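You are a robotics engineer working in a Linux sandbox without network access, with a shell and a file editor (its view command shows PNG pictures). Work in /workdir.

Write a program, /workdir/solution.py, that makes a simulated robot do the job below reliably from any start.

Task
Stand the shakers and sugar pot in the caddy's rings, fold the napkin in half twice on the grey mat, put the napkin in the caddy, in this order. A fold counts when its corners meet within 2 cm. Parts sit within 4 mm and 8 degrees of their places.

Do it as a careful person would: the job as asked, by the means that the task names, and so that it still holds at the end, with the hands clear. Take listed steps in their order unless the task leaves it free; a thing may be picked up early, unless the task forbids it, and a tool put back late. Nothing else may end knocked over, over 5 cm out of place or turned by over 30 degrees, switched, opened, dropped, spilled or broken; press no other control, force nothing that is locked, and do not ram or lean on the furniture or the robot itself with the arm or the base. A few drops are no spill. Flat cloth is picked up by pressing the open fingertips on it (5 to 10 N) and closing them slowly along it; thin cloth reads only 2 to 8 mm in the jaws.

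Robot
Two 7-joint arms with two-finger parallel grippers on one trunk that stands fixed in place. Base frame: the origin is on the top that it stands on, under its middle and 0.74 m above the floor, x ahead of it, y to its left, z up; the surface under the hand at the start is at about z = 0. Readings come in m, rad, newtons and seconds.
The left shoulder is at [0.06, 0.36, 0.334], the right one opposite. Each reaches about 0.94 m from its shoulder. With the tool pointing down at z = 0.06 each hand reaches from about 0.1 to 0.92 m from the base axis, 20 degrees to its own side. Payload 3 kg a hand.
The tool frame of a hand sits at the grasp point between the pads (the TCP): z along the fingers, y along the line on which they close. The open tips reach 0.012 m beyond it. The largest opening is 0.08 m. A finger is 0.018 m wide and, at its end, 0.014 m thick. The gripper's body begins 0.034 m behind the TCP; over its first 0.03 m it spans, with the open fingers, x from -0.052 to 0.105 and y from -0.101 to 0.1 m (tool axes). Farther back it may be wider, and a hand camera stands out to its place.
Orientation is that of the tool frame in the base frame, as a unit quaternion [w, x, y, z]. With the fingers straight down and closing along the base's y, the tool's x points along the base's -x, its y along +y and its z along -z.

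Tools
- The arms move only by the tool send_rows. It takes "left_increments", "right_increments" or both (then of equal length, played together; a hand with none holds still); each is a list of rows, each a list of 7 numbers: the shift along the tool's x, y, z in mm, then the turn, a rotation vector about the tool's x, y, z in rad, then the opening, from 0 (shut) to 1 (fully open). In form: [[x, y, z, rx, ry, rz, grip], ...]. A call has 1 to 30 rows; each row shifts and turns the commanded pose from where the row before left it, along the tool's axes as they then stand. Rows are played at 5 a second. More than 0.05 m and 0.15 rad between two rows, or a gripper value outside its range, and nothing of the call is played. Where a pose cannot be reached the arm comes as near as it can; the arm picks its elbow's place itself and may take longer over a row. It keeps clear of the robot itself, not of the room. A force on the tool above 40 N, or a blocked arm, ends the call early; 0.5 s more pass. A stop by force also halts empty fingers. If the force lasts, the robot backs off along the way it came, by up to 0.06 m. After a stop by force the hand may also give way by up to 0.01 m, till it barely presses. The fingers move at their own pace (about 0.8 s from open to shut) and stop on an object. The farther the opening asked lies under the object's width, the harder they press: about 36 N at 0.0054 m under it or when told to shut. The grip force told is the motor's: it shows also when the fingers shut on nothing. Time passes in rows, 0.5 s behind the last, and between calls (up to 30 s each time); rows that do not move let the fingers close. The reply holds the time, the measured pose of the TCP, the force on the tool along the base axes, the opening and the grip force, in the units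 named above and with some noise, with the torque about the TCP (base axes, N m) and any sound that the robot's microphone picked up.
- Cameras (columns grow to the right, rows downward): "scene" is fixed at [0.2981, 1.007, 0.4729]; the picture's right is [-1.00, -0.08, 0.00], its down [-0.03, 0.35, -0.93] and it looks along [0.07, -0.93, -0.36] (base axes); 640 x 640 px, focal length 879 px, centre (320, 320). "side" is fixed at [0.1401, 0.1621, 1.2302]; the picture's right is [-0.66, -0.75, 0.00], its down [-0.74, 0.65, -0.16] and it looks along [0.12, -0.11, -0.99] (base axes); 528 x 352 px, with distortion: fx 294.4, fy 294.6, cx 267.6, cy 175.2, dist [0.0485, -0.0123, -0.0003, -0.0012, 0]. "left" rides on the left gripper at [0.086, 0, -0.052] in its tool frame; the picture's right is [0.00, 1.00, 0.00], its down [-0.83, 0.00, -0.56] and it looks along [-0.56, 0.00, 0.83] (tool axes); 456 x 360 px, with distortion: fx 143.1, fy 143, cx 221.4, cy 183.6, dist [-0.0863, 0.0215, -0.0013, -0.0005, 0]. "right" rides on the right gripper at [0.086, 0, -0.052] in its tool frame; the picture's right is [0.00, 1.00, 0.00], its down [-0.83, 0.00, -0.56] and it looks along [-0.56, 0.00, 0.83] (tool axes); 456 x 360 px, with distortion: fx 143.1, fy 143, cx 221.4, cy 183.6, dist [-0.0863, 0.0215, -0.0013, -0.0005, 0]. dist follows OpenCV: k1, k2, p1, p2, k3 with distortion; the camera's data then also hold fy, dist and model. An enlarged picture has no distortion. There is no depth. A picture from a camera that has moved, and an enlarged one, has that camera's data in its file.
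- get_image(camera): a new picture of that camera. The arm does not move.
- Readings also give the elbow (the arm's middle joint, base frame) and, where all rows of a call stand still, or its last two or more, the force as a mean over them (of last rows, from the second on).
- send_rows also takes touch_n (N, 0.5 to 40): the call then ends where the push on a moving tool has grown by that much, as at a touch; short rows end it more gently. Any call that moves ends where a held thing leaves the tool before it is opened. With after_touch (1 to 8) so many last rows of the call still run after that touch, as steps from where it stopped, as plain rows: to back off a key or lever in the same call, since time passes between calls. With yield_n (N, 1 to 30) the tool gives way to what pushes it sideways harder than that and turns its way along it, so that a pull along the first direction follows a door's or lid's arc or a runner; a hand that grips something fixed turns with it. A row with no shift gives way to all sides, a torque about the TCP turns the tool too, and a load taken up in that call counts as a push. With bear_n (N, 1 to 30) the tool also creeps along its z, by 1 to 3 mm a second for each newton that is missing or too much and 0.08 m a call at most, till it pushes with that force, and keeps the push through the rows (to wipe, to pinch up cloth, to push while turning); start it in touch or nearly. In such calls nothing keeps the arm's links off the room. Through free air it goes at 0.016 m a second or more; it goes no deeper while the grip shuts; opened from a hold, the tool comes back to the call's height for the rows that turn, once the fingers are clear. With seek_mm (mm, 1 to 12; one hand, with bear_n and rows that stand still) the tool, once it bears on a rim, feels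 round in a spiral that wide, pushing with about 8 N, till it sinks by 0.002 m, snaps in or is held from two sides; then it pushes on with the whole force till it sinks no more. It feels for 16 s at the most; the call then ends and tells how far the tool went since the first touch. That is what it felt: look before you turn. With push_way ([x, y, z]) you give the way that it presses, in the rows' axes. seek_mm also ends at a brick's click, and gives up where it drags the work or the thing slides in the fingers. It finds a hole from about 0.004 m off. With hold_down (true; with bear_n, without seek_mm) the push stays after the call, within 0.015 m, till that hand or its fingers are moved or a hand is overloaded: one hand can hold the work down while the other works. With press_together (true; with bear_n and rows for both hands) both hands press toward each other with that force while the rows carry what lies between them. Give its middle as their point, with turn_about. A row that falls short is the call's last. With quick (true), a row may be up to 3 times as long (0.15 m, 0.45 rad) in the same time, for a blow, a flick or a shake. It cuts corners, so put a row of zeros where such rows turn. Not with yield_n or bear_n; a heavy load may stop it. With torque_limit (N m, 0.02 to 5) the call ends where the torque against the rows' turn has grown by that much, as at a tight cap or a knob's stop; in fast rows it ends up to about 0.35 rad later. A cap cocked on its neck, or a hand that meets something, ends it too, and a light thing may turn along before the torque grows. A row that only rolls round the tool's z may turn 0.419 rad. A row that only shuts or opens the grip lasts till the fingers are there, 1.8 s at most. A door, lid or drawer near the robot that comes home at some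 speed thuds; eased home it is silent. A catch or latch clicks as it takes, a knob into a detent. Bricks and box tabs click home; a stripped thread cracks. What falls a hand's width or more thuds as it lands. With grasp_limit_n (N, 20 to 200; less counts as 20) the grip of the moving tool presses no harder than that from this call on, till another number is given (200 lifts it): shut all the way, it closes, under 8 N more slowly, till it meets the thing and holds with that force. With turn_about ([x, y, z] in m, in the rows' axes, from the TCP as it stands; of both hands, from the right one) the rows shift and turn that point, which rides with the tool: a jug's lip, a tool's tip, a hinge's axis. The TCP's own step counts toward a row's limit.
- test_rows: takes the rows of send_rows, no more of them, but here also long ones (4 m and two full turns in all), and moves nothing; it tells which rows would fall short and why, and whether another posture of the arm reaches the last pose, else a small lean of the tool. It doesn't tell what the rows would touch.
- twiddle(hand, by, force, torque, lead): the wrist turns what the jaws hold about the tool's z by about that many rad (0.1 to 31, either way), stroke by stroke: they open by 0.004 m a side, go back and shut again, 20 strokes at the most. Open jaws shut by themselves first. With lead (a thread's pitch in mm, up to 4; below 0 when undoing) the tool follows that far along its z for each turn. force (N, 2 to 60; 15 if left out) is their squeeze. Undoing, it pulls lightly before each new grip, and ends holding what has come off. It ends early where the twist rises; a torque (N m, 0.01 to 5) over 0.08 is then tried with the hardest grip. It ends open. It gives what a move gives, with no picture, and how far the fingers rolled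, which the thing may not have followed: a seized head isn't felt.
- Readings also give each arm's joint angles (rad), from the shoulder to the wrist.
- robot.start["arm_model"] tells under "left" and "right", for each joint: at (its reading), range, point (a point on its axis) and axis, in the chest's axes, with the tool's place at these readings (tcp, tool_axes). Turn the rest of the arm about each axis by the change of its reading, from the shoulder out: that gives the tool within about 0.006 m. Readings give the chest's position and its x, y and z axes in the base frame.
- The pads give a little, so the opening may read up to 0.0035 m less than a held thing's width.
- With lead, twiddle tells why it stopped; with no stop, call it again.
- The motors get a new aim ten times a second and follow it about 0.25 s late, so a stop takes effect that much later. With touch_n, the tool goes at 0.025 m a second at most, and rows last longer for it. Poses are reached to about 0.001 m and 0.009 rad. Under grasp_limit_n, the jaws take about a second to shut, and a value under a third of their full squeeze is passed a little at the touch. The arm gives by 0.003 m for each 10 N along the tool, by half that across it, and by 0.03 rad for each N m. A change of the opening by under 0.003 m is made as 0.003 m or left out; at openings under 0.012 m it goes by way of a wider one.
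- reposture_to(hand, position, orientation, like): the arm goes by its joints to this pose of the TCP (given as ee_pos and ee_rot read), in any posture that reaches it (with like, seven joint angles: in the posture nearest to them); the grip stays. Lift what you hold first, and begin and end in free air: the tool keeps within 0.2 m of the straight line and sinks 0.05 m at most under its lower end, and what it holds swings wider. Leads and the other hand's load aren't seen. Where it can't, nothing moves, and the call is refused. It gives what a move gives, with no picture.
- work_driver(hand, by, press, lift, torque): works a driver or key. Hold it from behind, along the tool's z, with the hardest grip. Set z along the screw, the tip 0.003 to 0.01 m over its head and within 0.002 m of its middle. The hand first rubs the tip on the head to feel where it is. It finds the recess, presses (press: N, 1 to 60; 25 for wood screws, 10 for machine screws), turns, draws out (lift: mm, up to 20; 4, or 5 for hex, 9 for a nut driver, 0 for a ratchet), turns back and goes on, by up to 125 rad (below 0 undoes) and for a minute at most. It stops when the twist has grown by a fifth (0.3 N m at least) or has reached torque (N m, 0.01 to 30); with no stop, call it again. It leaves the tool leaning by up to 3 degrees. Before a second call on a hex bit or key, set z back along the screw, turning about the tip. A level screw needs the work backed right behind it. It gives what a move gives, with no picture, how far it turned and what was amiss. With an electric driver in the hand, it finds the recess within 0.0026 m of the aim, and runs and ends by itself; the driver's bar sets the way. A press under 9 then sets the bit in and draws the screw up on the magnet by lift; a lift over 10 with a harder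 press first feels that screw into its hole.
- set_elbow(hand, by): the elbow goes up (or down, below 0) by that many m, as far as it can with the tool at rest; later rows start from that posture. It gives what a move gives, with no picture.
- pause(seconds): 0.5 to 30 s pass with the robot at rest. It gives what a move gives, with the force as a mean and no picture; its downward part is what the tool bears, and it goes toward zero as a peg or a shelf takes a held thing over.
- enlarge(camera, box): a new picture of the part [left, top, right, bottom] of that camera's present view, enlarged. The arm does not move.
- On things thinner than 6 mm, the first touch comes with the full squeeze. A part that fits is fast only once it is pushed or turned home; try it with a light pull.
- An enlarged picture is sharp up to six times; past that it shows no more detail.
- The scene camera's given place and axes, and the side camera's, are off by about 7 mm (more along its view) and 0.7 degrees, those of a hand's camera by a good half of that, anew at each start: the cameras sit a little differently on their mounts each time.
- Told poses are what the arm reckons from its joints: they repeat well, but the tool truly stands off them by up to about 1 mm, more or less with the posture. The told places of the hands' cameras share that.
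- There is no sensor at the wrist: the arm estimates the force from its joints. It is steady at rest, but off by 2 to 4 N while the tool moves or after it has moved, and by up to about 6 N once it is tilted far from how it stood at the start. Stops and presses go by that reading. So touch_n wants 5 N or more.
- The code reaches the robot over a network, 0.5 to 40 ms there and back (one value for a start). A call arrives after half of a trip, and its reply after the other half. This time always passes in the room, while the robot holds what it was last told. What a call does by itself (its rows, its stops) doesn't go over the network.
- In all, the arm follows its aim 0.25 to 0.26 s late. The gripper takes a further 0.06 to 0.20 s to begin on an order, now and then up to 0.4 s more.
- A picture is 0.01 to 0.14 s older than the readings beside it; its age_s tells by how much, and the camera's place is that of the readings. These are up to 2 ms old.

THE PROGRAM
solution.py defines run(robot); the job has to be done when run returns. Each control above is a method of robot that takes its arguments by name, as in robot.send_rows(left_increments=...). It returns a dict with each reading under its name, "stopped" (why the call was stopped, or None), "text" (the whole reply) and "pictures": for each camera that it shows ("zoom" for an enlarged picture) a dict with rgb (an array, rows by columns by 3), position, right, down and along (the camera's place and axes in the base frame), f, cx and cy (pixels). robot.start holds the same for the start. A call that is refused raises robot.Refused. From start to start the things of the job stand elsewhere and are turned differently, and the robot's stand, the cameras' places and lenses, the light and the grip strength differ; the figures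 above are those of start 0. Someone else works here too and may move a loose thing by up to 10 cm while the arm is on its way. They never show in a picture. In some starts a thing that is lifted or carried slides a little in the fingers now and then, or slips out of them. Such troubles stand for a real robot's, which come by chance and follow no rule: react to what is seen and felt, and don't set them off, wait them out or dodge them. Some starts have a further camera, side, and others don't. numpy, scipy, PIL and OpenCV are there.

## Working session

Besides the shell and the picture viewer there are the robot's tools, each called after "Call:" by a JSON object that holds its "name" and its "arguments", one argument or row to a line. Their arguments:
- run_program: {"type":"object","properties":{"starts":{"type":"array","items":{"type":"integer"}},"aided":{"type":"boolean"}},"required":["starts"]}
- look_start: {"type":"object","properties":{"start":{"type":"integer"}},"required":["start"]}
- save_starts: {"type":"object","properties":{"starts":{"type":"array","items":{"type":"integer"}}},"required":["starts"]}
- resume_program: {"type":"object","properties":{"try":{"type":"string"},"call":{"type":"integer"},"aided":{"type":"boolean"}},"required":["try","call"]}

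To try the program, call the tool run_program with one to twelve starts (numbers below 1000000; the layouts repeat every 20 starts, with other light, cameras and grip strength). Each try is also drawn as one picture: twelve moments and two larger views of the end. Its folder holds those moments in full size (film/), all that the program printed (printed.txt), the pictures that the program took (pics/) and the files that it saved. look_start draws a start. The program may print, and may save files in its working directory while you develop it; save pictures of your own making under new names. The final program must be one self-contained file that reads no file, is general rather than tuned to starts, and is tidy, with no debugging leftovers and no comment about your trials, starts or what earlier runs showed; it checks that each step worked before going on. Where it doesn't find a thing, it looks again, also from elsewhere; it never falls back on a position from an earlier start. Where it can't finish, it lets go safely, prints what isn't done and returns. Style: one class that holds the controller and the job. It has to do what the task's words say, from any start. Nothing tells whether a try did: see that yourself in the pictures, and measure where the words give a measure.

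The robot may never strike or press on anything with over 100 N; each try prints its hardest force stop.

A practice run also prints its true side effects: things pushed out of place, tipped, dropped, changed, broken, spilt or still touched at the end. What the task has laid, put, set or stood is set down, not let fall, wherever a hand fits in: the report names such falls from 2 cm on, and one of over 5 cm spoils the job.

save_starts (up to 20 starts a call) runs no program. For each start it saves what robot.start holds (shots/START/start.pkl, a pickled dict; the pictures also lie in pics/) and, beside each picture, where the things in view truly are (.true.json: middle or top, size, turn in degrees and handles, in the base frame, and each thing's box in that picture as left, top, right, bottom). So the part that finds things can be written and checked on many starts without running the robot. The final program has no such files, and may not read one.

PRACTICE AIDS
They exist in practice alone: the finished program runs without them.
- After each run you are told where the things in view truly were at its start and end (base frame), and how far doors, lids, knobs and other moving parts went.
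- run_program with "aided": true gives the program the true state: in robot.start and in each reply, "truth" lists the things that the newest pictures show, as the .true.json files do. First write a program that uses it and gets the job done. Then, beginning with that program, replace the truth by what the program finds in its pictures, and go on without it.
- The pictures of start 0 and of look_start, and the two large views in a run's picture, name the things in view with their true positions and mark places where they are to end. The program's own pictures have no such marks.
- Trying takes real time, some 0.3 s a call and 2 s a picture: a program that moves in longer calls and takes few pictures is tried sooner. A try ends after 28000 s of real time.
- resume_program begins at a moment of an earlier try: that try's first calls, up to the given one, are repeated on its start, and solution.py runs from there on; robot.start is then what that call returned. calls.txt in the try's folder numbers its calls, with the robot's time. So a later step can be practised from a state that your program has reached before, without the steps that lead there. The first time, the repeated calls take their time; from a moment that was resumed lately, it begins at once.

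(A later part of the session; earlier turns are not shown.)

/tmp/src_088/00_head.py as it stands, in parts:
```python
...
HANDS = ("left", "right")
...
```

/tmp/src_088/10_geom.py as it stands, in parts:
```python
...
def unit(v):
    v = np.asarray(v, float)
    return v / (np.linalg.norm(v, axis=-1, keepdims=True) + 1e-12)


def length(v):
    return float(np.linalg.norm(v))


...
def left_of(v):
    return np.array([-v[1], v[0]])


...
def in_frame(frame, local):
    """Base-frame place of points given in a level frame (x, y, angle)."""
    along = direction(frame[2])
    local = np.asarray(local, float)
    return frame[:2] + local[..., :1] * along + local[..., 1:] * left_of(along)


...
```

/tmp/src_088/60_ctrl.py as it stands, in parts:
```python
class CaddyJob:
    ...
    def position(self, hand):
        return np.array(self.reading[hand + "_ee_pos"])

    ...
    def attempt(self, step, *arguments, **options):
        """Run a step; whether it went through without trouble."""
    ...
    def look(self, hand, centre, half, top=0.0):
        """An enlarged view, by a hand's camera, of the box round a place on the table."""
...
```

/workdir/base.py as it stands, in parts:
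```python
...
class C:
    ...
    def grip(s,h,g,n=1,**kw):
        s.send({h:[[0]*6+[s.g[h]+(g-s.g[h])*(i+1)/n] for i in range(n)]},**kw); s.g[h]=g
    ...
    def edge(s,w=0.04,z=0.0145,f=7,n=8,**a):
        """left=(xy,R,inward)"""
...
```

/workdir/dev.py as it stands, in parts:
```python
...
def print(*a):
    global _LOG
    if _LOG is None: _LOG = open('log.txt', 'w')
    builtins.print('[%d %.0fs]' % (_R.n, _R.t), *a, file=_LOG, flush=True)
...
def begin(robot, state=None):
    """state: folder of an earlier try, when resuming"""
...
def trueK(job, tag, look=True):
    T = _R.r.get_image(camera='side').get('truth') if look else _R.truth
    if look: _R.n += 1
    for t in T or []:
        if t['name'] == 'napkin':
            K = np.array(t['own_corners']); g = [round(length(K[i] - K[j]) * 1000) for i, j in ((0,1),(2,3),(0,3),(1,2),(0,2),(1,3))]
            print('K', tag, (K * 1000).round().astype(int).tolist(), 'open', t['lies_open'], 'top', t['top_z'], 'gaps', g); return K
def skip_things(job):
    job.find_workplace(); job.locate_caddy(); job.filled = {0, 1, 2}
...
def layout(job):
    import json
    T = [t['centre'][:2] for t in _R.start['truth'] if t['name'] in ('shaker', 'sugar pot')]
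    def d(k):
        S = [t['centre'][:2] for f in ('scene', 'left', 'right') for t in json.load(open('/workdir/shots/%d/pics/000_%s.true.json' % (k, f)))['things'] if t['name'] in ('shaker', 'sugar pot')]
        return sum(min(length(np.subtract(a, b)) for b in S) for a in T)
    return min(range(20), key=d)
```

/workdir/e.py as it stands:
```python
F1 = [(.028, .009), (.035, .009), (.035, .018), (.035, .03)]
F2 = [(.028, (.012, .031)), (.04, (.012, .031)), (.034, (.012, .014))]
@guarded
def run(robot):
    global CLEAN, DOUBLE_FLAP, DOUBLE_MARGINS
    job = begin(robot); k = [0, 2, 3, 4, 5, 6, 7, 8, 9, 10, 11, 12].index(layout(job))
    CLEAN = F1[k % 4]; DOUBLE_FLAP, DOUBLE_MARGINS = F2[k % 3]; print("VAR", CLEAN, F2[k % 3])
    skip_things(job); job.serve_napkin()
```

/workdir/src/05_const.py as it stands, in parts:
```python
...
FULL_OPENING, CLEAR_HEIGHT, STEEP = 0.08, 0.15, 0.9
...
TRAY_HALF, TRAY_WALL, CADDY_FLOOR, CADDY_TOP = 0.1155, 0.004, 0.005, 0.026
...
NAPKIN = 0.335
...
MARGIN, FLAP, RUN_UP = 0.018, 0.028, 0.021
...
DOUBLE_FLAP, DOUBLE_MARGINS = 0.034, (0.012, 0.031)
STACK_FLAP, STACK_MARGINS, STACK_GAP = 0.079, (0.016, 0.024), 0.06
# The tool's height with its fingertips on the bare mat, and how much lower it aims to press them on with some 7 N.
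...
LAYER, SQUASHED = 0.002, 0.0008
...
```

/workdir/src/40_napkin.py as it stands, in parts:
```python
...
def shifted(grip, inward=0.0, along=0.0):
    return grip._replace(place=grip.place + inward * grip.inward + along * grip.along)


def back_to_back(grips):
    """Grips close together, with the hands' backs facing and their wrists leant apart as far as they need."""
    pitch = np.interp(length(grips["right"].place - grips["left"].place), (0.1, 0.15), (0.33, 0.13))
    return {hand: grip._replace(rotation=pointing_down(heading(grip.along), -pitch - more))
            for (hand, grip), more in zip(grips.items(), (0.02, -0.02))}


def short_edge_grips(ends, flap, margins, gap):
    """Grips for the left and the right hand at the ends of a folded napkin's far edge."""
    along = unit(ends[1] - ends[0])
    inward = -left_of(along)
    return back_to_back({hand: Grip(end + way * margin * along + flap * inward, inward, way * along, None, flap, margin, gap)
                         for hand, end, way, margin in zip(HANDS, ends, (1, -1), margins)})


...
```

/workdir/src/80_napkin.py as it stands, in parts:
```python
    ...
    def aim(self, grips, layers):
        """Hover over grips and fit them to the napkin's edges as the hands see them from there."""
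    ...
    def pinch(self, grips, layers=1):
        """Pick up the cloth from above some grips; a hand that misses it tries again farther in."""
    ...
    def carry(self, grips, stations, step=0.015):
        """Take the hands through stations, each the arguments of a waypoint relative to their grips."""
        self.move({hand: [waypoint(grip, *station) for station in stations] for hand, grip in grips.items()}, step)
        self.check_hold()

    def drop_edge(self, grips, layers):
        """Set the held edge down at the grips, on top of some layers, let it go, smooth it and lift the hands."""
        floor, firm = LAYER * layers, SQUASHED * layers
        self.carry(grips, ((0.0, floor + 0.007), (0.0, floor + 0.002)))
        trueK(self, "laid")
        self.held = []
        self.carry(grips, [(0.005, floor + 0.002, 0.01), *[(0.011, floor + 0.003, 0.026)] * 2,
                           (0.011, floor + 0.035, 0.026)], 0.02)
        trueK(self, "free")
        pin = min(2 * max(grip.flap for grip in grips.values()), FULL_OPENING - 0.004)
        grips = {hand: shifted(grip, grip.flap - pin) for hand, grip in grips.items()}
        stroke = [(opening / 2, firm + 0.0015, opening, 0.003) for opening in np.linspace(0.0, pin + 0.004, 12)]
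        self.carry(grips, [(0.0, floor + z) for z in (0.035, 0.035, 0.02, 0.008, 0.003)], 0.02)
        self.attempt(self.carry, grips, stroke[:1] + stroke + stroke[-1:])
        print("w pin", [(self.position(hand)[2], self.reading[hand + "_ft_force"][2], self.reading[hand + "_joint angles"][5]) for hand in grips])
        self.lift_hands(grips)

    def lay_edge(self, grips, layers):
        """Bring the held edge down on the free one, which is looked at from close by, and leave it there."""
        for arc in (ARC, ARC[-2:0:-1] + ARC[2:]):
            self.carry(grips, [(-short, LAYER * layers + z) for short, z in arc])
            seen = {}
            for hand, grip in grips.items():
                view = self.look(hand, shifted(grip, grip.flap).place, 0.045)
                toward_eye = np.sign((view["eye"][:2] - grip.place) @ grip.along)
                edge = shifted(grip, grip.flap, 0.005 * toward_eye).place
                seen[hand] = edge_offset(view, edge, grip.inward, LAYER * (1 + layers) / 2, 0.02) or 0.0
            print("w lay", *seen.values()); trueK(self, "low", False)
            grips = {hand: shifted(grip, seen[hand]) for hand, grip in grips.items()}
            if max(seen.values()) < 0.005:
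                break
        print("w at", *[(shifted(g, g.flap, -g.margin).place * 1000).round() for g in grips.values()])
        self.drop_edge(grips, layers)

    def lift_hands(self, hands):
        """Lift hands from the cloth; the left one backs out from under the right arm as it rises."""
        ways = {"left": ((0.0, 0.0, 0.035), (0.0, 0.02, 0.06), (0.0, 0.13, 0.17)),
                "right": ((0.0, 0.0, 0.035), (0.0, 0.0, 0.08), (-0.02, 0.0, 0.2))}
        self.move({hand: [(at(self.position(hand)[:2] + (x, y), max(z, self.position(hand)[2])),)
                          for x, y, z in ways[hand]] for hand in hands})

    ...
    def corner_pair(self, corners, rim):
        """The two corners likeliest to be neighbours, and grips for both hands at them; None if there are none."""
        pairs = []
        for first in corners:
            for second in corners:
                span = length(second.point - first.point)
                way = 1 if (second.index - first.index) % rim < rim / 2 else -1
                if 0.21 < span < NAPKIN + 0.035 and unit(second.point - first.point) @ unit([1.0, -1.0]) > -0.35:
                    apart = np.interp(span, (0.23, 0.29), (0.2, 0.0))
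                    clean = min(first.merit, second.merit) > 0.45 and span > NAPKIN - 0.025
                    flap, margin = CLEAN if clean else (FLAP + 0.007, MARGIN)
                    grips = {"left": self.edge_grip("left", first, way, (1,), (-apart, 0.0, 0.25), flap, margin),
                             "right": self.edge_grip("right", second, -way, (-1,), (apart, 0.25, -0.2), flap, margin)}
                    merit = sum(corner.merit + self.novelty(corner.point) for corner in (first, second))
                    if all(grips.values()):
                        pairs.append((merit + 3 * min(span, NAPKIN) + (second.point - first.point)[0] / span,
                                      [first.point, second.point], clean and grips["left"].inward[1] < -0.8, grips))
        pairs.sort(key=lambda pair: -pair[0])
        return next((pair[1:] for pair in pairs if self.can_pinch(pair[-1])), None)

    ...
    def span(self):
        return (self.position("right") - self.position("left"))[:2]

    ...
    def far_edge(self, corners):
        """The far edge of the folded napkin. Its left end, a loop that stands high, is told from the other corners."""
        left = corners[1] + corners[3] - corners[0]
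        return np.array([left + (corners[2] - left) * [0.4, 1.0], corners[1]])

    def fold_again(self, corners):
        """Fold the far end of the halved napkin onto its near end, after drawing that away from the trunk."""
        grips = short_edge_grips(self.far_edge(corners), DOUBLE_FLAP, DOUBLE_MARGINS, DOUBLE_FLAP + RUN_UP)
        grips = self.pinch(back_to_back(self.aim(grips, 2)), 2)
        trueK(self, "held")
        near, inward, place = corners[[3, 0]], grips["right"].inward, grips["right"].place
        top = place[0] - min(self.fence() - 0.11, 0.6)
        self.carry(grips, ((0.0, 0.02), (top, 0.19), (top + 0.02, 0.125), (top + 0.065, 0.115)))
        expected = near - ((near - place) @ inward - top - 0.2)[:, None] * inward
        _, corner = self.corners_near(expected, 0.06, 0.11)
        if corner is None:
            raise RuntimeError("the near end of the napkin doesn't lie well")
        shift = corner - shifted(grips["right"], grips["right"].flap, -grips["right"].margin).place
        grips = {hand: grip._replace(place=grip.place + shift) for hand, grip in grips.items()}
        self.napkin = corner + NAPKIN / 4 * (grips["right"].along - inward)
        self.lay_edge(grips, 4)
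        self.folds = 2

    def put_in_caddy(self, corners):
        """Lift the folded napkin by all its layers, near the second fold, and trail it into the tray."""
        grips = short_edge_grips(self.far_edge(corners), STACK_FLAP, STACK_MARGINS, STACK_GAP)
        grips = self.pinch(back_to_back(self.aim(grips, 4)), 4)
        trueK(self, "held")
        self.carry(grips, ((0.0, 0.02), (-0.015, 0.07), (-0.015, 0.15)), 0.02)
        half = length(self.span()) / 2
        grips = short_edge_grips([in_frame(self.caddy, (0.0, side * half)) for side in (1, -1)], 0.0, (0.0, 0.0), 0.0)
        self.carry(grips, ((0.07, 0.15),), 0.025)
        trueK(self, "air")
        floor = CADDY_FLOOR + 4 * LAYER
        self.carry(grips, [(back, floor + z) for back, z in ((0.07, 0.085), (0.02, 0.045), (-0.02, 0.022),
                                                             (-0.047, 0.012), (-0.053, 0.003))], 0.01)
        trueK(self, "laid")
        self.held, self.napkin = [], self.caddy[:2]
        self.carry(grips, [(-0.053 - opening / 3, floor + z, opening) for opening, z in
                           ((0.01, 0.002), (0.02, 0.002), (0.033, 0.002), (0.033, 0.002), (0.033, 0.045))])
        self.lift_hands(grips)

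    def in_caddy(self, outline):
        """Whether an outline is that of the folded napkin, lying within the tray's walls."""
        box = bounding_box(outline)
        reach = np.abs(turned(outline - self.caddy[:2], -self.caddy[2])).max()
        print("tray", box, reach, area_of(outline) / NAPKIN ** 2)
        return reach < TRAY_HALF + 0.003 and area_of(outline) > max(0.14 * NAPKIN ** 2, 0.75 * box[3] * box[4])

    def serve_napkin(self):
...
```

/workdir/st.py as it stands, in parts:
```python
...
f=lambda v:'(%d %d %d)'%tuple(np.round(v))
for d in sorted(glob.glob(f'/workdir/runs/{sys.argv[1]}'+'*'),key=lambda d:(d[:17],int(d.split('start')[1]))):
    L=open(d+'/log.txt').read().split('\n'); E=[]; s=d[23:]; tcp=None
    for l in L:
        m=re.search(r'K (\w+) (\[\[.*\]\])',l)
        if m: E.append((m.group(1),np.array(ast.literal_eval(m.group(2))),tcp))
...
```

```bash
cd /workdir; grep -h -B1 -A1 "fell short" runs/090_start{4,6,11}/log.txt | grep -v "raise\|Trace\|File" | cut -c1-330; grep -n "send_rows" runs/090_start4/calls.txt | tail -2 | cut -c1-600
```

```text
[111 196s]    >> carry left hand out of reach, approached as far as the arm can: row 1 (row 1: the arm would meet the other arm; short by 0.003 m and 0.0 rad)
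[111 196s] Trouble: an arm fell short of its aim
--
RuntimeError: an arm fell short of its aim

--
[108 188s]    >> attempt right hand out of reach, approached as far as the arm can: row 2 (row 2: the arm would meet the other arm; short by 0.005 m and 0.0 rad)
[108 188s] Trouble: an arm fell short of its aim
[109 193s] press [(np.float64(0.0163), 1.5, 0.85), (np.float64(0.0155), 1.0, 0.309)]
--
[111 194s]    >> carry left hand out of reach, approached as far as the arm can: row 1 (row 1: the arm would meet the other arm; short by 0.004 m and 0.0 rad)
[111 194s] Trouble: an arm fell short of its aim
--
RuntimeError: an arm fell short of its aim

109:109 194.8 s send_rows
111:111 195.6 s send_rows
```

```bash
cd /workdir; python3 rv.py 6 300 seen2:0 '090_start[0468]' 090_start11 090_start3
```

```text
(no output)
```

View /workdir/v/m.png

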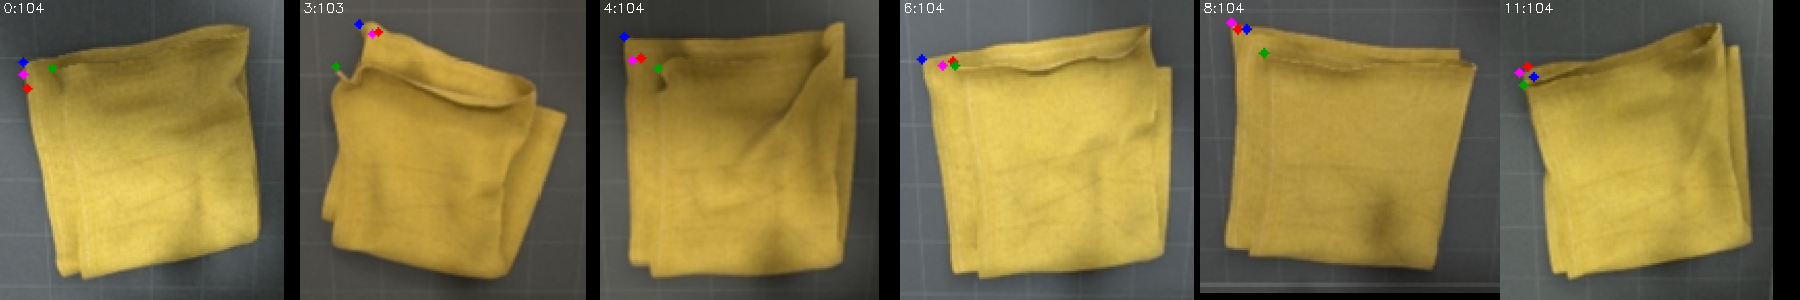

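```bash
cd /workdir; cat > s1.py <<'E'
# s1.py run: fold 1 release, y of corners relative to aimed edge
import sys,glob,re,ast,numpy as np
for d in sorted(glob.glob(f'/workdir/runs/{sys.argv[1]}'+'*'),key=lambda d:(d[:17],int(d.split('start')[1]))):
    L=open(d+'/log.txt').read().split('\n'); E=[]
    for l in L:
        m=re.search(r'K (\w+) (\[\[.*\]\])',l)
        if m: E.append((m.group(1),np.array(ast.literal_eval(m.group(2)))))
        if '] w at' in l: E.append(('at',np.array([float(x) for x in re.findall(r'-?\d+\.',l.split('w at')[1])]).reshape(-1,2)))
    tags=[e[0] for e in E]
    if 'seen1' not in tags: continue
    i=tags.index('seen1'); j=max(k for k in range(i) if tags[k]=='mid'); K=E[j][1]
    lo=np.argsort(K[:,2]); A,D=sorted(lo[:2],key=lambda k:K[k,0]); B,C=sorted(lo[2:],key=lambda k:K[k,0])
    T=[e[1] for e in E[j:i] if e[0]=='at'][0]; s='%3s'%d[23:]
    for name,c,t in (('A',A,T[0]),('B',B,T[0]),('D',D,T[1]),('C',C,T[1])):
        s+=' '+name+':'+' '.join('%d/%d'%(e[1][c,1]-t[1],e[1][c,2]) for e in E[j:i+1] if e[0] in (('mid','laid','free','seen1') if name in 'AD' else ('laid','free','seen1')))
    print(s,[l.split('VAR')[1].split(')')[0] for l in L if 'VAR' in l])
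E
python3 s1.py 090; python3 rv.py 6 300 low:0:1,low:0:2,seen1:0 '090_start[48]' 090_start6 090_start11
```

```text
  0 A:0/9 -9/10 -9/9 -9/6 B:32/2 37/3 -2/16 D:2/12 -1/11 -1/12 -7/4 C:29/32 46/29 -26/3 [' (0.028, 0.009']
  2 A:2/10 3/10 0/9 2/9 B:34/6 14/16 7/15 D:0/12 -1/12 -3/12 -9/11 C:36/23 12/46 60/12 [' (0.035, 0.009']
  3 A:3/1 2/1 1/1 5/1 B:34/6 29/15 16/16 D:-6/12 -6/12 -6/12 -8/11 C:35/7 44/4 0/14 [' (0.035, 0.018']
  4 A:5/10 3/10 3/10 3/10 B:45/8 21/16 11/11 D:-5/12 -5/12 -6/12 -8/3 C:46/6 50/5 -23/12 [' (0.035, 0.03']
  5 A:0/1 -1/1 -2/1 1/1 B:28/6 21/17 9/16 D:1/12 -2/11 -7/6 -4/4 C:29/8 -12/20 -18/14 [' (0.028, 0.009']
  6 A:3/8 2/8 -1/6 3/7 B:35/6 33/18 16/14 D:-2/12 -1/12 -4/8 -5/4 C:36/9 -4/23 -21/13 [' (0.035, 0.009']
  7 A:10/1 6/1 4/1 5/1 B:36/14 9/19 6/15 D:-1/13 1/12 2/12 0/8 C:39/22 13/50 -25/1 [' (0.035, 0.018']
  8 A:6/11 4/11 6/12 8/11 B:47/6 20/17 13/12 D:-1/12 -3/11 -22/11 -19/7 C:41/9 -32/22 -38/14 [' (0.035, 0.03']
  9 A:2/3 1/1 0/1 1/1 B:28/4 23/15 10/15 D:-1/9 6/7 1/7 2/4 C:29/8 18/15 1/16 [' (0.028, 0.009']
 11 A:2/1 1/1 0/1 2/1 B:36/7 27/17 15/15 D:-2/12 -2/12 -5/9 -6/4 C:36/7 -6/21 -17/12 [' (0.035, 0.018']
 12 A:3/9 3/9 2/9 3/9 B:45/7 17/16 10/11 D:-4/12 -4/12 -8/7 -7/6 C:46/20 -24/10 -23/5 [' (0.035, 0.03']
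```

View /workdir/v/m.png

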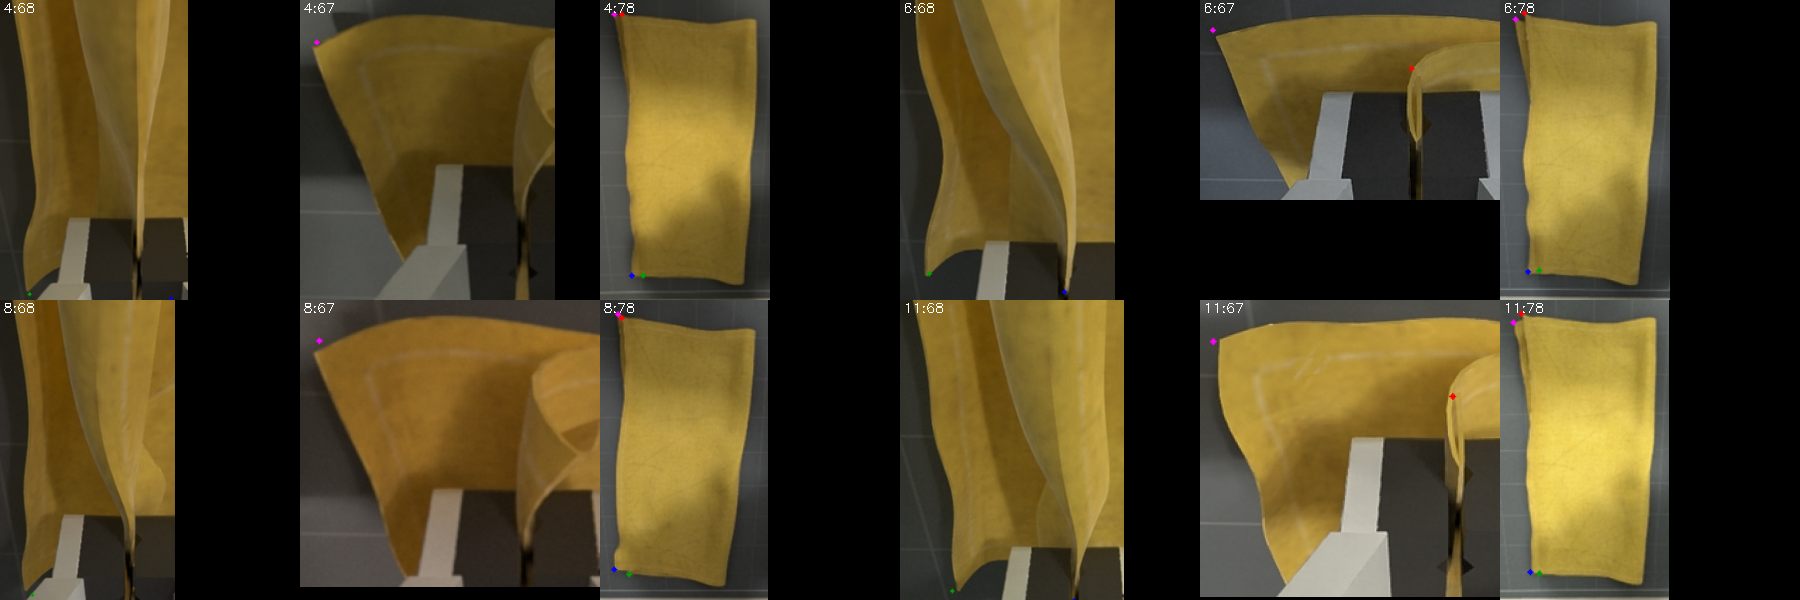

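```bash
cd /workdir; cp -r src /tmp/src_090; python3 - <<'E'
import re
def sub(f,a,b,c=1):
    s=open(f).read(); assert a in s,(f,a); open(f,'w').write(s.replace(a,b,c))
f='src/40_napkin.py'
sub(f,"(0.1, 0.15), (0.33, 0.13))","(0.1, 0.16), (0.36, 0.2))")
sub(f,'''def short_edge_grips(ends, flap, margins, gap):
    """Grips for the left and the right hand at the ends of a folded napkin's far edge."""
    along = unit(ends[1] - ends[0])
    inward = -left_of(along)''','''def short_edge_grips(ends, side, flap, margins, gap):
    """Grips for the left and the right hand at the ends of a folded napkin's far (side 1) or near (-1) edge."""
    along = unit(ends[1] - ends[0])
    inward = -side * left_of(along)''')
f='src/05_const.py'
sub(f,"STACK_FLAP, STACK_MARGINS, STACK_GAP = 0.079, (0.016, 0.024), 0.06","STACK_FLAP, STACK_MARGINS, STACK_GAP = 0.1, (0.024, 0.032), 0.06")
f='src/80_napkin.py'
sub(f,'''                    apart = np.interp(span, (0.23, 0.29), (0.2, 0.0))
                    clean = min(first.merit, second.merit) > 0.45 and span > NAPKIN - 0.025
                    flap, margin = CLEAN if clean else (FLAP + 0.007, MARGIN)
''','''                    clean = min(first.merit, second.merit) > 0.45 and span > NAPKIN - 0.025
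                    flap, margin = CLEAN if clean else (FLAP + 0.007, np.clip((span - 0.215) / 2, MARGIN, ROUGH))
                    apart = np.interp(span - 2 * margin, (0.194, 0.254), (0.2, 0.0))
''')
sub(f,"short_edge_grips(self.far_edge(corners), DOUBLE_FLAP","short_edge_grips(self.far_edge(corners), 1, DOUBLE_FLAP")
s=open(f).read()
a=s.index("    def put_in_caddy"); b=s.index("    def in_caddy")
s=s[:a]+'''    def put_in_caddy(self, corners):
        """Lift the folded napkin by all its layers, near its open edge, and trail it into the tray."""
        grips = short_edge_grips(corners[[3, 0]], -1, STACK_FLAP, STACK_MARGINS, STACK_GAP)
        grips = self.pinch(back_to_back(self.aim(grips, 4)), 4)
        trueK(self, "held")
        self.carry(grips, ((0.0, 0.02), (0.015, 0.07), (0.015, 0.15)), 0.02)
        half = length(self.span()) / 2
        grips = short_edge_grips([in_frame(self.caddy, (-0.005, side * half)) for side in (1, -1)], -1, 0.0, (0.0, 0.0), 0.0)
        self.carry(grips, ((0.06, 0.15),), 0.025)
        both(self, "air", grips)
        floor = CADDY_FLOOR + 4 * LAYER
        self.carry(grips, [(ahead, floor + z) for ahead, z in ((0.06, 0.07), (0.015, 0.04), (-0.012, 0.026),
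                                                               (-0.008, 0.012), (0.0, 0.002))], 0.01)
        both(self, "laid", grips)
        self.held, self.napkin = [], self.caddy[:2]
        z, tilt, wide = OPEN
        self.attempt(self.carry, grips, [(opening / 2, CADDY_FLOOR + z, opening, tilt) for opening in (0, 0, *np.linspace(0, wide, 8), wide)])
        print("w pin", [(self.position(hand)[2], self.reading[hand + "_ft_force"][2], self.reading[hand + "_joint angles"][5]) for hand in grips])
        both(self, "open", grips)
        self.lift_hands(grips)

'''+s[b:]
a=s.index("    def drop_edge"); b=s.index("    def lay_edge")
s=s[:a]+'''    def drop_edge(self, grips, layers):
        """Set the held edge down at the grips, on top of some layers, let it go, smooth it and lift the hands."""
        floor, firm = LAYER * layers, SQUASHED * layers
        see = both if layers > 1 else lambda *a: None
        self.carry(grips, ((0.0, floor + 0.007), (0.0, floor + 0.002)))
        see(self, "laid", grips)
        self.held = []
        self.carry(grips, [(0.005, floor + 0.002, 0.01), *[(0.011, floor + 0.003, 0.026)] * 2], 0.02)
        see(self, "open", grips)
        self.carry(grips, [(0.011, floor + 0.035, 0.026)], 0.02)
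        see(self, "free", grips)
        pin = min(2 * max(grip.flap for grip in grips.values()), FULL_OPENING - 0.004)
        grips = {hand: shifted(grip, grip.flap - pin) for hand, grip in grips.items()}
        stroke = [(opening / 2, firm + 0.0015, opening, 0.003) for opening in np.linspace(0.0, pin + 0.004, 12)]
        self.carry(grips, [(0.0, floor + z) for z in (0.035, 0.035, 0.02, 0.008, 0.003)], 0.02)
        self.attempt(self.carry, grips, stroke[:1] + stroke[:6])
        see(self, "half", grips)
        self.attempt(self.carry, grips, stroke[6:] + stroke[-1:])
        see(self, "done", grips)
        print("w pin", [(self.position(hand)[2], self.reading[hand + "_ft_force"][2], self.reading[hand + "_joint angles"][5]) for hand in grips])
        self.lift_hands(grips)

'''+s[b:]
open(f,'w').write(s)
open('dev.py','a').write('''def both(job, tag, grips):
    for hand in grips: job.look(hand, job.position(hand)[:2], 0.06, 0.02)
    trueK(job, tag, False); print('tcp', [job.position(h).tolist() for h in HANDS])
''')
open('e.py','w').write('''F1 = [(.035, .03), (.035, .045)]
F2 = [(.034, (.012, .04)), (.04, (.012, .04)), (.034, (.012, .048))]
OP = [(.008, .003, .03), (.008, .003, .03), (.003, .0, .04), (.003, .0, .04)]
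@guarded
def run(robot):
    global CLEAN, DOUBLE_FLAP, DOUBLE_MARGINS, ROUGH, OPEN
    job = begin(robot); k = [0, 2, 3, 4, 5, 6, 7, 8, 9, 10, 11, 12].index(layout(job)); ROUGH = .04
    CLEAN = F1[k % 2]; DOUBLE_FLAP, DOUBLE_MARGINS = F2[k % 3]; OPEN = OP[k % 4]; print("VAR", CLEAN, F2[k % 3], OPEN[0])
    skip_things(job); job.serve_napkin()
''')
E
sh mk.sh
```

```text
(no output)
```

Call:
{"name": "run_program", "arguments": {
  "starts": [0,2,3,4,5,6,7,8,9,10,11,12],
  "aided": true
}}

```text
start 0: the program ran to its end; ended at 344 s after 173 calls; force stops 0; side effects: none; picture: runs/091_start0/film.png
truly, at the start (base frame, m): shaker middle [0.137, 0.21, 0.037], turned 102.0 degrees; shaker middle [0.464, 0.287, 0.037], turned 108.0 degrees; sugar pot middle [0.249, 0.316, 0.037], turned 91.0 degrees; napkin middle [0.276, 0.108, 0.014], its own corners [[0.219, 0.187, 0.001], [0.19, 0.031, 0.001], [0.351, 0.022, 0.001], [0.353, 0.205, 0.001]], 30% lying open; grey mat top [0.4, -0.285, 0.0], turned 90.0 degrees; caddy top [0.575, 0.125, 0.005], turned 90.0 degrees; caddy middle [0.544, 0.125, 0.013], turned 90.0 degrees
truly, at the end (base frame, m): shaker middle [0.137, 0.21, 0.037], turned 102.0 degrees; shaker middle [0.464, 0.287, 0.037], turned 108.0 degrees; sugar pot middle [0.249, 0.316, 0.037], turned 91.0 degrees; napkin middle [0.463, -0.214, 0.002], its own corners [[0.279, -0.374, 0.008], [0.303, -0.043, 0.001], [0.639, -0.062, 0.002], [0.601, -0.381, 0.02]], 98% lying open; grey mat top [0.4, -0.285, 0.0], turned 90.0 degrees; caddy top [0.575, 0.125, 0.005], turned 90.0 degrees; folded purple t-shirt middle [0.541, -0.694, 0.052], turned -90.0 degrees; folded purple t-shirt middle [0.547, -0.7, 0.031],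 turned -89.0 degrees; folded purple t-shirt middle [0.55, -0.695, 0.01], turned -91.0 degrees; caddy middle [0.544, 0.125, 0.013], turned 90.0 degrees
EXC RuntimeError: the napkin isn't folded and in the caddy

start 2: the program ran to its end; ended at 201 s after 127 calls; force stops 0; side effects: spring napkin is still touched; picture: runs/091_start2/film.png
truly, at the start (base frame, m): shaker middle [0.093, 0.122, 0.037], turned 121.0 degrees; shaker middle [0.362, 0.236, 0.037], turned 91.0 degrees; sugar pot middle [0.284, 0.255, 0.037], turned 125.0 degrees; napkin middle [0.276, 0.108, 0.014], its own corners [[0.219, 0.187, 0.001], [0.19, 0.031, 0.001], [0.351, 0.022, 0.001], [0.353, 0.205, 0.001]], 30% lying open; grey mat top [0.4, -0.285, 0.0], turned 90.0 degrees; caddy top [0.575, 0.125, 0.005], turned 90.0 degrees; caddy middle [0.544, 0.125, 0.013], turned 90.0 degrees
truly, at the end (base frame, m): shaker middle [0.093, 0.122, 0.037], turned 121.0 degrees; shaker middle [0.362, 0.236, 0.037], turned 91.0 degrees; sugar pot middle [0.284, 0.255, 0.037], turned 125.0 degrees; napkin middle [0.495, -0.155, 0.011], its own corners [[0.477, -0.256, 0.006], [0.481, -0.246, 0.007], [0.486, -0.235, 0.013], [0.462, -0.216, 0.022]], 20% lying open; grey mat top [0.4, -0.285, 0.0], turned 90.0 degrees; caddy top [0.575, 0.125, 0.005], turned 90.0 degrees; caddy middle [0.544, 0.125, 0.013], turned 90.0 degrees
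EXC RuntimeError: the napkin isn't in the fingers

start 3: the program ran to its end; ended at 327 s after 165 calls; force stops 0; side effects: none; picture: runs/091_start3/film.png
truly, at the start (base frame, m): shaker middle [0.132, 0.166, 0.037], turned 78.0 degrees; shaker middle [0.346, 0.255, 0.037], turned 122.0 degrees; sugar pot middle [0.369, 0.358, 0.037], turned 122.0 degrees; napkin middle [0.276, 0.108, 0.014], its own corners [[0.219, 0.187, 0.001], [0.19, 0.031, 0.001], [0.351, 0.022, 0.001], [0.353, 0.205, 0.001]], 30% lying open; grey mat top [0.4, -0.285, 0.0], turned 90.0 degrees; caddy top [0.575, 0.125, 0.005], turned 90.0 degrees; caddy middle [0.544, 0.125, 0.013], turned 90.0 degrees
truly, at the end (base frame, m): shaker middle [0.132, 0.166, 0.037], turned 78.0 degrees; shaker middle [0.346, 0.255, 0.037], turned 122.0 degrees; sugar pot middle [0.369, 0.358, 0.037], turned 122.0 degrees; napkin middle [0.439, -0.256, 0.003], its own corners [[0.302, -0.07, 0.015], [0.596, -0.125, 0.004], [0.582, -0.361, 0.003], [0.28, -0.344, 0.017]], 84% lying open; grey mat top [0.4, -0.285, 0.0], turned 90.0 degrees; caddy top [0.575, 0.125, 0.005], turned 90.0 degrees; folded purple t-shirt middle [0.541, -0.694, 0.052], turned -90.0 degrees; folded purple t-shirt middle [0.547, -0.7, 0.031], turned -89.0 degrees; folded purple t-shirt middle [0.55, -0.695, 0.01], turned -91.0 degrees; caddy middle [0.544, 0.125, 0.013], turned 90.0 degrees
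EXC RuntimeError: the napkin isn't folded and in the caddy

start 4: the program ran to its end; ended at 222 s after 144 calls; force stops 0; side effects: none; picture: runs/091_start4/film.png
truly, at the start (base frame, m): shaker middle [0.144, 0.21, 0.037], turned 123.0 degrees; shaker middle [0.272, 0.238, 0.037], turned 83.0 degrees; sugar pot middle [0.324, 0.335, 0.037], turned 128.0 degrees; napkin middle [0.276, 0.108, 0.014], its own corners [[0.219, 0.187, 0.001], [0.19, 0.031, 0.001], [0.351, 0.022, 0.001], [0.353, 0.205, 0.001]], 30% lying open; grey mat top [0.4, -0.285, 0.0], turned 90.0 degrees; caddy top [0.575, 0.125, 0.005], turned 90.0 degrees; caddy middle [0.544, 0.125, 0.013], turned 90.0 degrees
truly, at the end (base frame, m): shaker middle [0.144, 0.21, 0.037], turned 123.0 degrees; shaker middle [0.272, 0.238, 0.037], turned 83.0 degrees; sugar pot middle [0.324, 0.335, 0.037], turned 128.0 degrees; napkin middle [0.599, 0.113, 0.013], its own corners [[0.601, 0.016, 0.047], [0.599, 0.015, 0.042], [0.527, 0.041, 0.008], [0.545, 0.076, 0.022]], 22% lying open; grey mat top [0.4, -0.285, 0.0], turned 90.0 degrees; caddy top [0.575, 0.125, 0.005], turned 90.0 degrees; caddy middle [0.544, 0.125, 0.013], turned 90.0 degrees

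start 5: the program ran to its end; ended at 190 s after 128 calls; force stops 0; side effects: none; picture: runs/091_start5/film.png
truly, at the start (base frame, m): shaker middle [0.239, 0.242, 0.037], turned 112.0 degrees; shaker middle [0.349, 0.246, 0.037], turned 105.0 degrees; sugar pot middle [0.331, 0.344, 0.037], turned 70.0 degrees; napkin middle [0.276, 0.108, 0.014], its own corners [[0.219, 0.187, 0.001], [0.19, 0.031, 0.001], [0.351, 0.022, 0.001], [0.353, 0.205, 0.001]], 30% lying open; grey mat top [0.4, -0.285, 0.0], turned 90.0 degrees; caddy top [0.575, 0.125, 0.005], turned 90.0 degrees; caddy middle [0.544, 0.125, 0.013], turned 90.0 degrees
truly, at the end (base frame, m): shaker middle [0.239, 0.242, 0.037], turned 112.0 degrees; shaker middle [0.349, 0.246, 0.037], turned 105.0 degrees; sugar pot middle [0.331, 0.344, 0.037], turned 70.0 degrees; napkin middle [0.481, -0.156, 0.004], its own corners [[0.407, -0.238, 0.001], [0.406, -0.231, 0.002], [0.406, -0.255, 0.005], [0.423, -0.239, 0.018]], 28% lying open; grey mat top [0.4, -0.285, 0.0], turned 90.0 degrees; caddy top [0.575, 0.125, 0.005], turned 90.0 degrees; caddy middle [0.544, 0.125, 0.013], turned 90.0 degrees
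EXC RuntimeError: the napkin isn't where it was

start 6: the program ran to its end; ended at 218 s after 146 calls; force stops 0; side effects: none; picture: runs/091_start6/film.png
truly, at the start (base frame, m): shaker middle [0.125, 0.162, 0.037], turned 93.0 degrees; shaker middle [0.314, 0.233, 0.037], turned 103.0 degrees; sugar pot middle [0.402, 0.348, 0.037], turned 111.0 degrees; napkin middle [0.276, 0.108, 0.014], its own corners [[0.219, 0.187, 0.001], [0.19, 0.031, 0.001], [0.351, 0.022, 0.001], [0.353, 0.205, 0.001]], 30% lying open; grey mat top [0.4, -0.285, 0.0], turned 90.0 degrees; caddy top [0.575, 0.125, 0.005], turned 90.0 degrees; caddy middle [0.544, 0.125, 0.013], turned 90.0 degrees
truly, at the end (base frame, m): shaker middle [0.125, 0.162, 0.037], turned 93.0 degrees; shaker middle [0.314, 0.233, 0.037], turned 103.0 degrees; sugar pot middle [0.402, 0.348, 0.037], turned 111.0 degrees; napkin middle [0.59, 0.125, 0.015], its own corners [[0.608, 0.047, 0.006], [0.593, 0.054, 0.006], [0.548, 0.042, 0.006], [0.536, 0.061, 0.006]], 19% lying open; grey mat top [0.4, -0.285, 0.0], turned 90.0 degrees; caddy top [0.575, 0.125, 0.005], turned 90.0 degrees; caddy middle [0.544, 0.125, 0.013], turned 90.0 degrees

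start 7: the program ran to its end; ended at 225 s after 145 calls; force stops 0; side effects: none; picture: runs/091_start7/film.png
truly, at the start (base frame, m): shaker middle [0.125, 0.198, 0.037], turned 65.0 degrees; shaker middle [0.417, 0.291, 0.037], turned 123.0 degrees; sugar pot middle [0.284, 0.267, 0.037], turned 100.0 degrees; napkin middle [0.276, 0.108, 0.014], its own corners [[0.219, 0.187, 0.001], [0.19, 0.031, 0.001], [0.351, 0.022, 0.001], [0.353, 0.205, 0.001]], 30% lying open; grey mat top [0.4, -0.285, 0.0], turned 90.0 degrees; caddy top [0.575, 0.125, 0.005], turned 90.0 degrees; caddy middle [0.544, 0.125, 0.013], turned 90.0 degrees
truly, at the end (base frame, m): shaker middle [0.125, 0.198, 0.037], turned 65.0 degrees; shaker middle [0.417, 0.291, 0.037], turned 123.0 degrees; sugar pot middle [0.284, 0.267, 0.037], turned 100.0 degrees; napkin middle [0.6, 0.139, 0.019], its own corners [[0.622, 0.161, 0.006], [0.596, 0.159, 0.007], [0.602, 0.16, 0.006], [0.56, 0.061, 0.013]], 17% lying open; grey mat top [0.4, -0.285, 0.0], turned 90.0 degrees; caddy top [0.575, 0.125, 0.005], turned 90.0 degrees; caddy middle [0.544, 0.125, 0.013], turned 90.0 degrees

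start 8: the program ran to its end; ended at 312 s after 187 calls; force stops 0; side effects: none; picture: runs/091_start8/film.png
truly, at the start (base frame, m): shaker middle [0.129, 0.158, 0.037], turned 82.0 degrees; shaker middle [0.294, 0.255, 0.037], turned 126.0 degrees; sugar pot middle [0.411, 0.356, 0.037], turned 107.0 degrees; napkin middle [0.276, 0.108, 0.014], its own corners [[0.219, 0.187, 0.001], [0.19, 0.031, 0.001], [0.351, 0.022, 0.001], [0.353, 0.205, 0.001]], 30% lying open; grey mat top [0.4, -0.285, 0.0], turned 90.0 degrees; caddy top [0.575, 0.125, 0.005], turned 90.0 degrees; caddy middle [0.544, 0.125, 0.013], turned 90.0 degrees
truly, at the end (base frame, m): shaker middle [0.129, 0.158, 0.037], turned 82.0 degrees; shaker middle [0.294, 0.255, 0.037], turned 126.0 degrees; sugar pot middle [0.411, 0.356, 0.037], turned 107.0 degrees; napkin middle [0.476, -0.134, 0.005], its own corners [[0.404, -0.257, 0.002], [0.434, -0.225, 0.004], [0.436, -0.219, 0.001], [0.492, -0.154, 0.003]], 28% lying open; grey mat top [0.4, -0.285, 0.0], turned 90.0 degrees; caddy top [0.575, 0.125, 0.005], turned 90.0 degrees; caddy middle [0.544, 0.125, 0.013], turned 90.0 degrees
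EXC RuntimeError: the napkin isn't where it was

start 9: the program ran to its end; ended at 300 s after 186 calls; force stops 1, the hardest at 40 N; side effects: none; picture: runs/091_start9/film.png
truly, at the start (base frame, m): shaker middle [0.17, 0.244, 0.037], turned 77.0 degrees; shaker middle [0.234, 0.257, 0.037], turned 87.0 degrees; sugar pot middle [0.266, 0.326, 0.037], turned 115.0 degrees; napkin middle [0.276, 0.108, 0.014], its own corners [[0.219, 0.187, 0.001], [0.19, 0.031, 0.001], [0.351, 0.022, 0.001], [0.353, 0.205, 0.001]], 30% lying open; grey mat top [0.4, -0.285, 0.0], turned 90.0 degrees; caddy top [0.575, 0.125, 0.005], turned 90.0 degrees; caddy middle [0.544, 0.125, 0.013], turned 90.0 degrees
truly, at the end (base frame, m): shaker middle [0.17, 0.244, 0.037], turned 77.0 degrees; shaker middle [0.234, 0.257, 0.037], turned 87.0 degrees; sugar pot middle [0.266, 0.326, 0.037], turned 115.0 degrees; napkin middle [0.595, 0.129, 0.018], its own corners [[0.578, 0.116, 0.009], [0.54, 0.115, 0.006], [0.56, 0.05, 0.006], [0.547, 0.045, 0.014]], 18% lying open; grey mat top [0.4, -0.285, 0.0], turned 90.0 degrees; caddy top [0.575, 0.125, 0.005], turned 90.0 degrees; caddy middle [0.544, 0.125, 0.013], turned 90.0 degrees

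start 10: the program ran to its end; ended at 157 s after 97 calls; force stops 0; side effects: spring napkin is still touched; picture: runs/091_start10/film.png
truly, at the start (base frame, m): shaker middle [0.123, 0.161, 0.037], turned 78.0 degrees; shaker middle [0.363, 0.246, 0.037], turned 99.0 degrees; sugar pot middle [0.377, 0.341, 0.037], turned 104.0 degrees; napkin middle [0.276, 0.108, 0.014], its own corners [[0.219, 0.187, 0.001], [0.19, 0.031, 0.001], [0.351, 0.022, 0.001], [0.353, 0.205, 0.001]], 30% lying open; grey mat top [0.4, -0.285, 0.0], turned 90.0 degrees; caddy top [0.575, 0.125, 0.005], turned 90.0 degrees; caddy middle [0.544, 0.125, 0.013], turned 90.0 degrees
truly, at the end (base frame, m): shaker middle [0.123, 0.161, 0.037], turned 78.0 degrees; shaker middle [0.363, 0.246, 0.037], turned 99.0 degrees; sugar pot middle [0.377, 0.341, 0.037], turned 104.0 degrees; napkin middle [0.527, -0.166, 0.035], its own corners [[0.416, -0.244, 0.003], [0.415, -0.235, 0.01], [0.54, -0.253, 0.125], [0.539, -0.237, 0.116]], 27% lying open; grey mat top [0.4, -0.285, 0.0], turned 90.0 degrees; caddy top [0.575, 0.125, 0.005], turned 90.0 degrees; caddy middle [0.544, 0.125, 0.013], turned 90.0 degrees
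EXC RuntimeError: the near end of the napkin doesn't lie well

start 11: the program ran to its end; ended at 223 s after 145 calls; force stops 0; side effects: none; picture: runs/091_start11/film.png
truly, at the start (base frame, m): shaker middle [0.244, 0.311, 0.037], turned 69.0 degrees; shaker middle [0.311, 0.247, 0.037], turned 105.0 degrees; sugar pot middle [0.321, 0.332, 0.037], turned 118.0 degrees; napkin middle [0.276, 0.108, 0.014], its own corners [[0.219, 0.187, 0.001], [0.19, 0.031, 0.001], [0.351, 0.022, 0.001], [0.353, 0.205, 0.001]], 30% lying open; grey mat top [0.4, -0.285, 0.0], turned 90.0 degrees; caddy top [0.575, 0.125, 0.005], turned 90.0 degrees; caddy middle [0.544, 0.125, 0.013], turned 90.0 degrees
truly, at the end (base frame, m): shaker middle [0.244, 0.311, 0.037], turned 69.0 degrees; shaker middle [0.311, 0.247, 0.037], turned 105.0 degrees; sugar pot middle [0.321, 0.332, 0.037], turned 118.0 degrees; napkin middle [0.604, 0.13, 0.016], its own corners [[0.573, 0.158, 0.006], [0.599, 0.174, 0.006], [0.574, 0.035, 0.006], [0.537, 0.054, 0.015]], 20% lying open; grey mat top [0.4, -0.285, 0.0], turned 90.0 degrees; caddy top [0.575, 0.125, 0.005], turned 90.0 degrees; caddy middle [0.544, 0.125, 0.013], turned 90.0 degrees

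start 12: the program ran to its end; ended at 342 s after 169 calls; force stops 0; side effects: none; picture: runs/091_start12/film.png
truly, at the start (base frame, m): shaker middle [0.131, 0.253, 0.037], turned 100.0 degrees; shaker middle [0.294, 0.264, 0.037], turned 99.0 degrees; sugar pot middle [0.385, 0.342, 0.037], turned 108.0 degrees; napkin middle [0.276, 0.108, 0.014], its own corners [[0.219, 0.187, 0.001], [0.19, 0.031, 0.001], [0.351, 0.022, 0.001], [0.353, 0.205, 0.001]], 30% lying open; grey mat top [0.4, -0.285, 0.0], turned 90.0 degrees; caddy top [0.575, 0.125, 0.005], turned 90.0 degrees; caddy middle [0.544, 0.125, 0.013], turned 90.0 degrees
truly, at the end (base frame, m): shaker middle [0.131, 0.253, 0.037], turned 100.0 degrees; shaker middle [0.294, 0.264, 0.037], turned 99.0 degrees; sugar pot middle [0.385, 0.342, 0.037], turned 108.0 degrees; napkin middle [0.45, -0.251, 0.003], its own corners [[0.283, -0.417, 0.001], [0.299, -0.145, 0.002], [0.584, -0.142, 0.001], [0.572, -0.407, 0.01]], 90% lying open; grey mat top [0.4, -0.285, 0.0], turned 90.0 degrees; caddy top [0.575, 0.125, 0.005], turned 90.0 degrees; folded purple t-shirt middle [0.541, -0.694, 0.052], turned -90.0 degrees; folded purple t-shirt middle [0.547, -0.7, 0.031], turned -89.0 degrees; folded purple t-shirt middle [0.55, -0.695, 0.01], turned -91.0 degrees
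EXC RuntimeError: the napkin isn't folded and in the caddy
```

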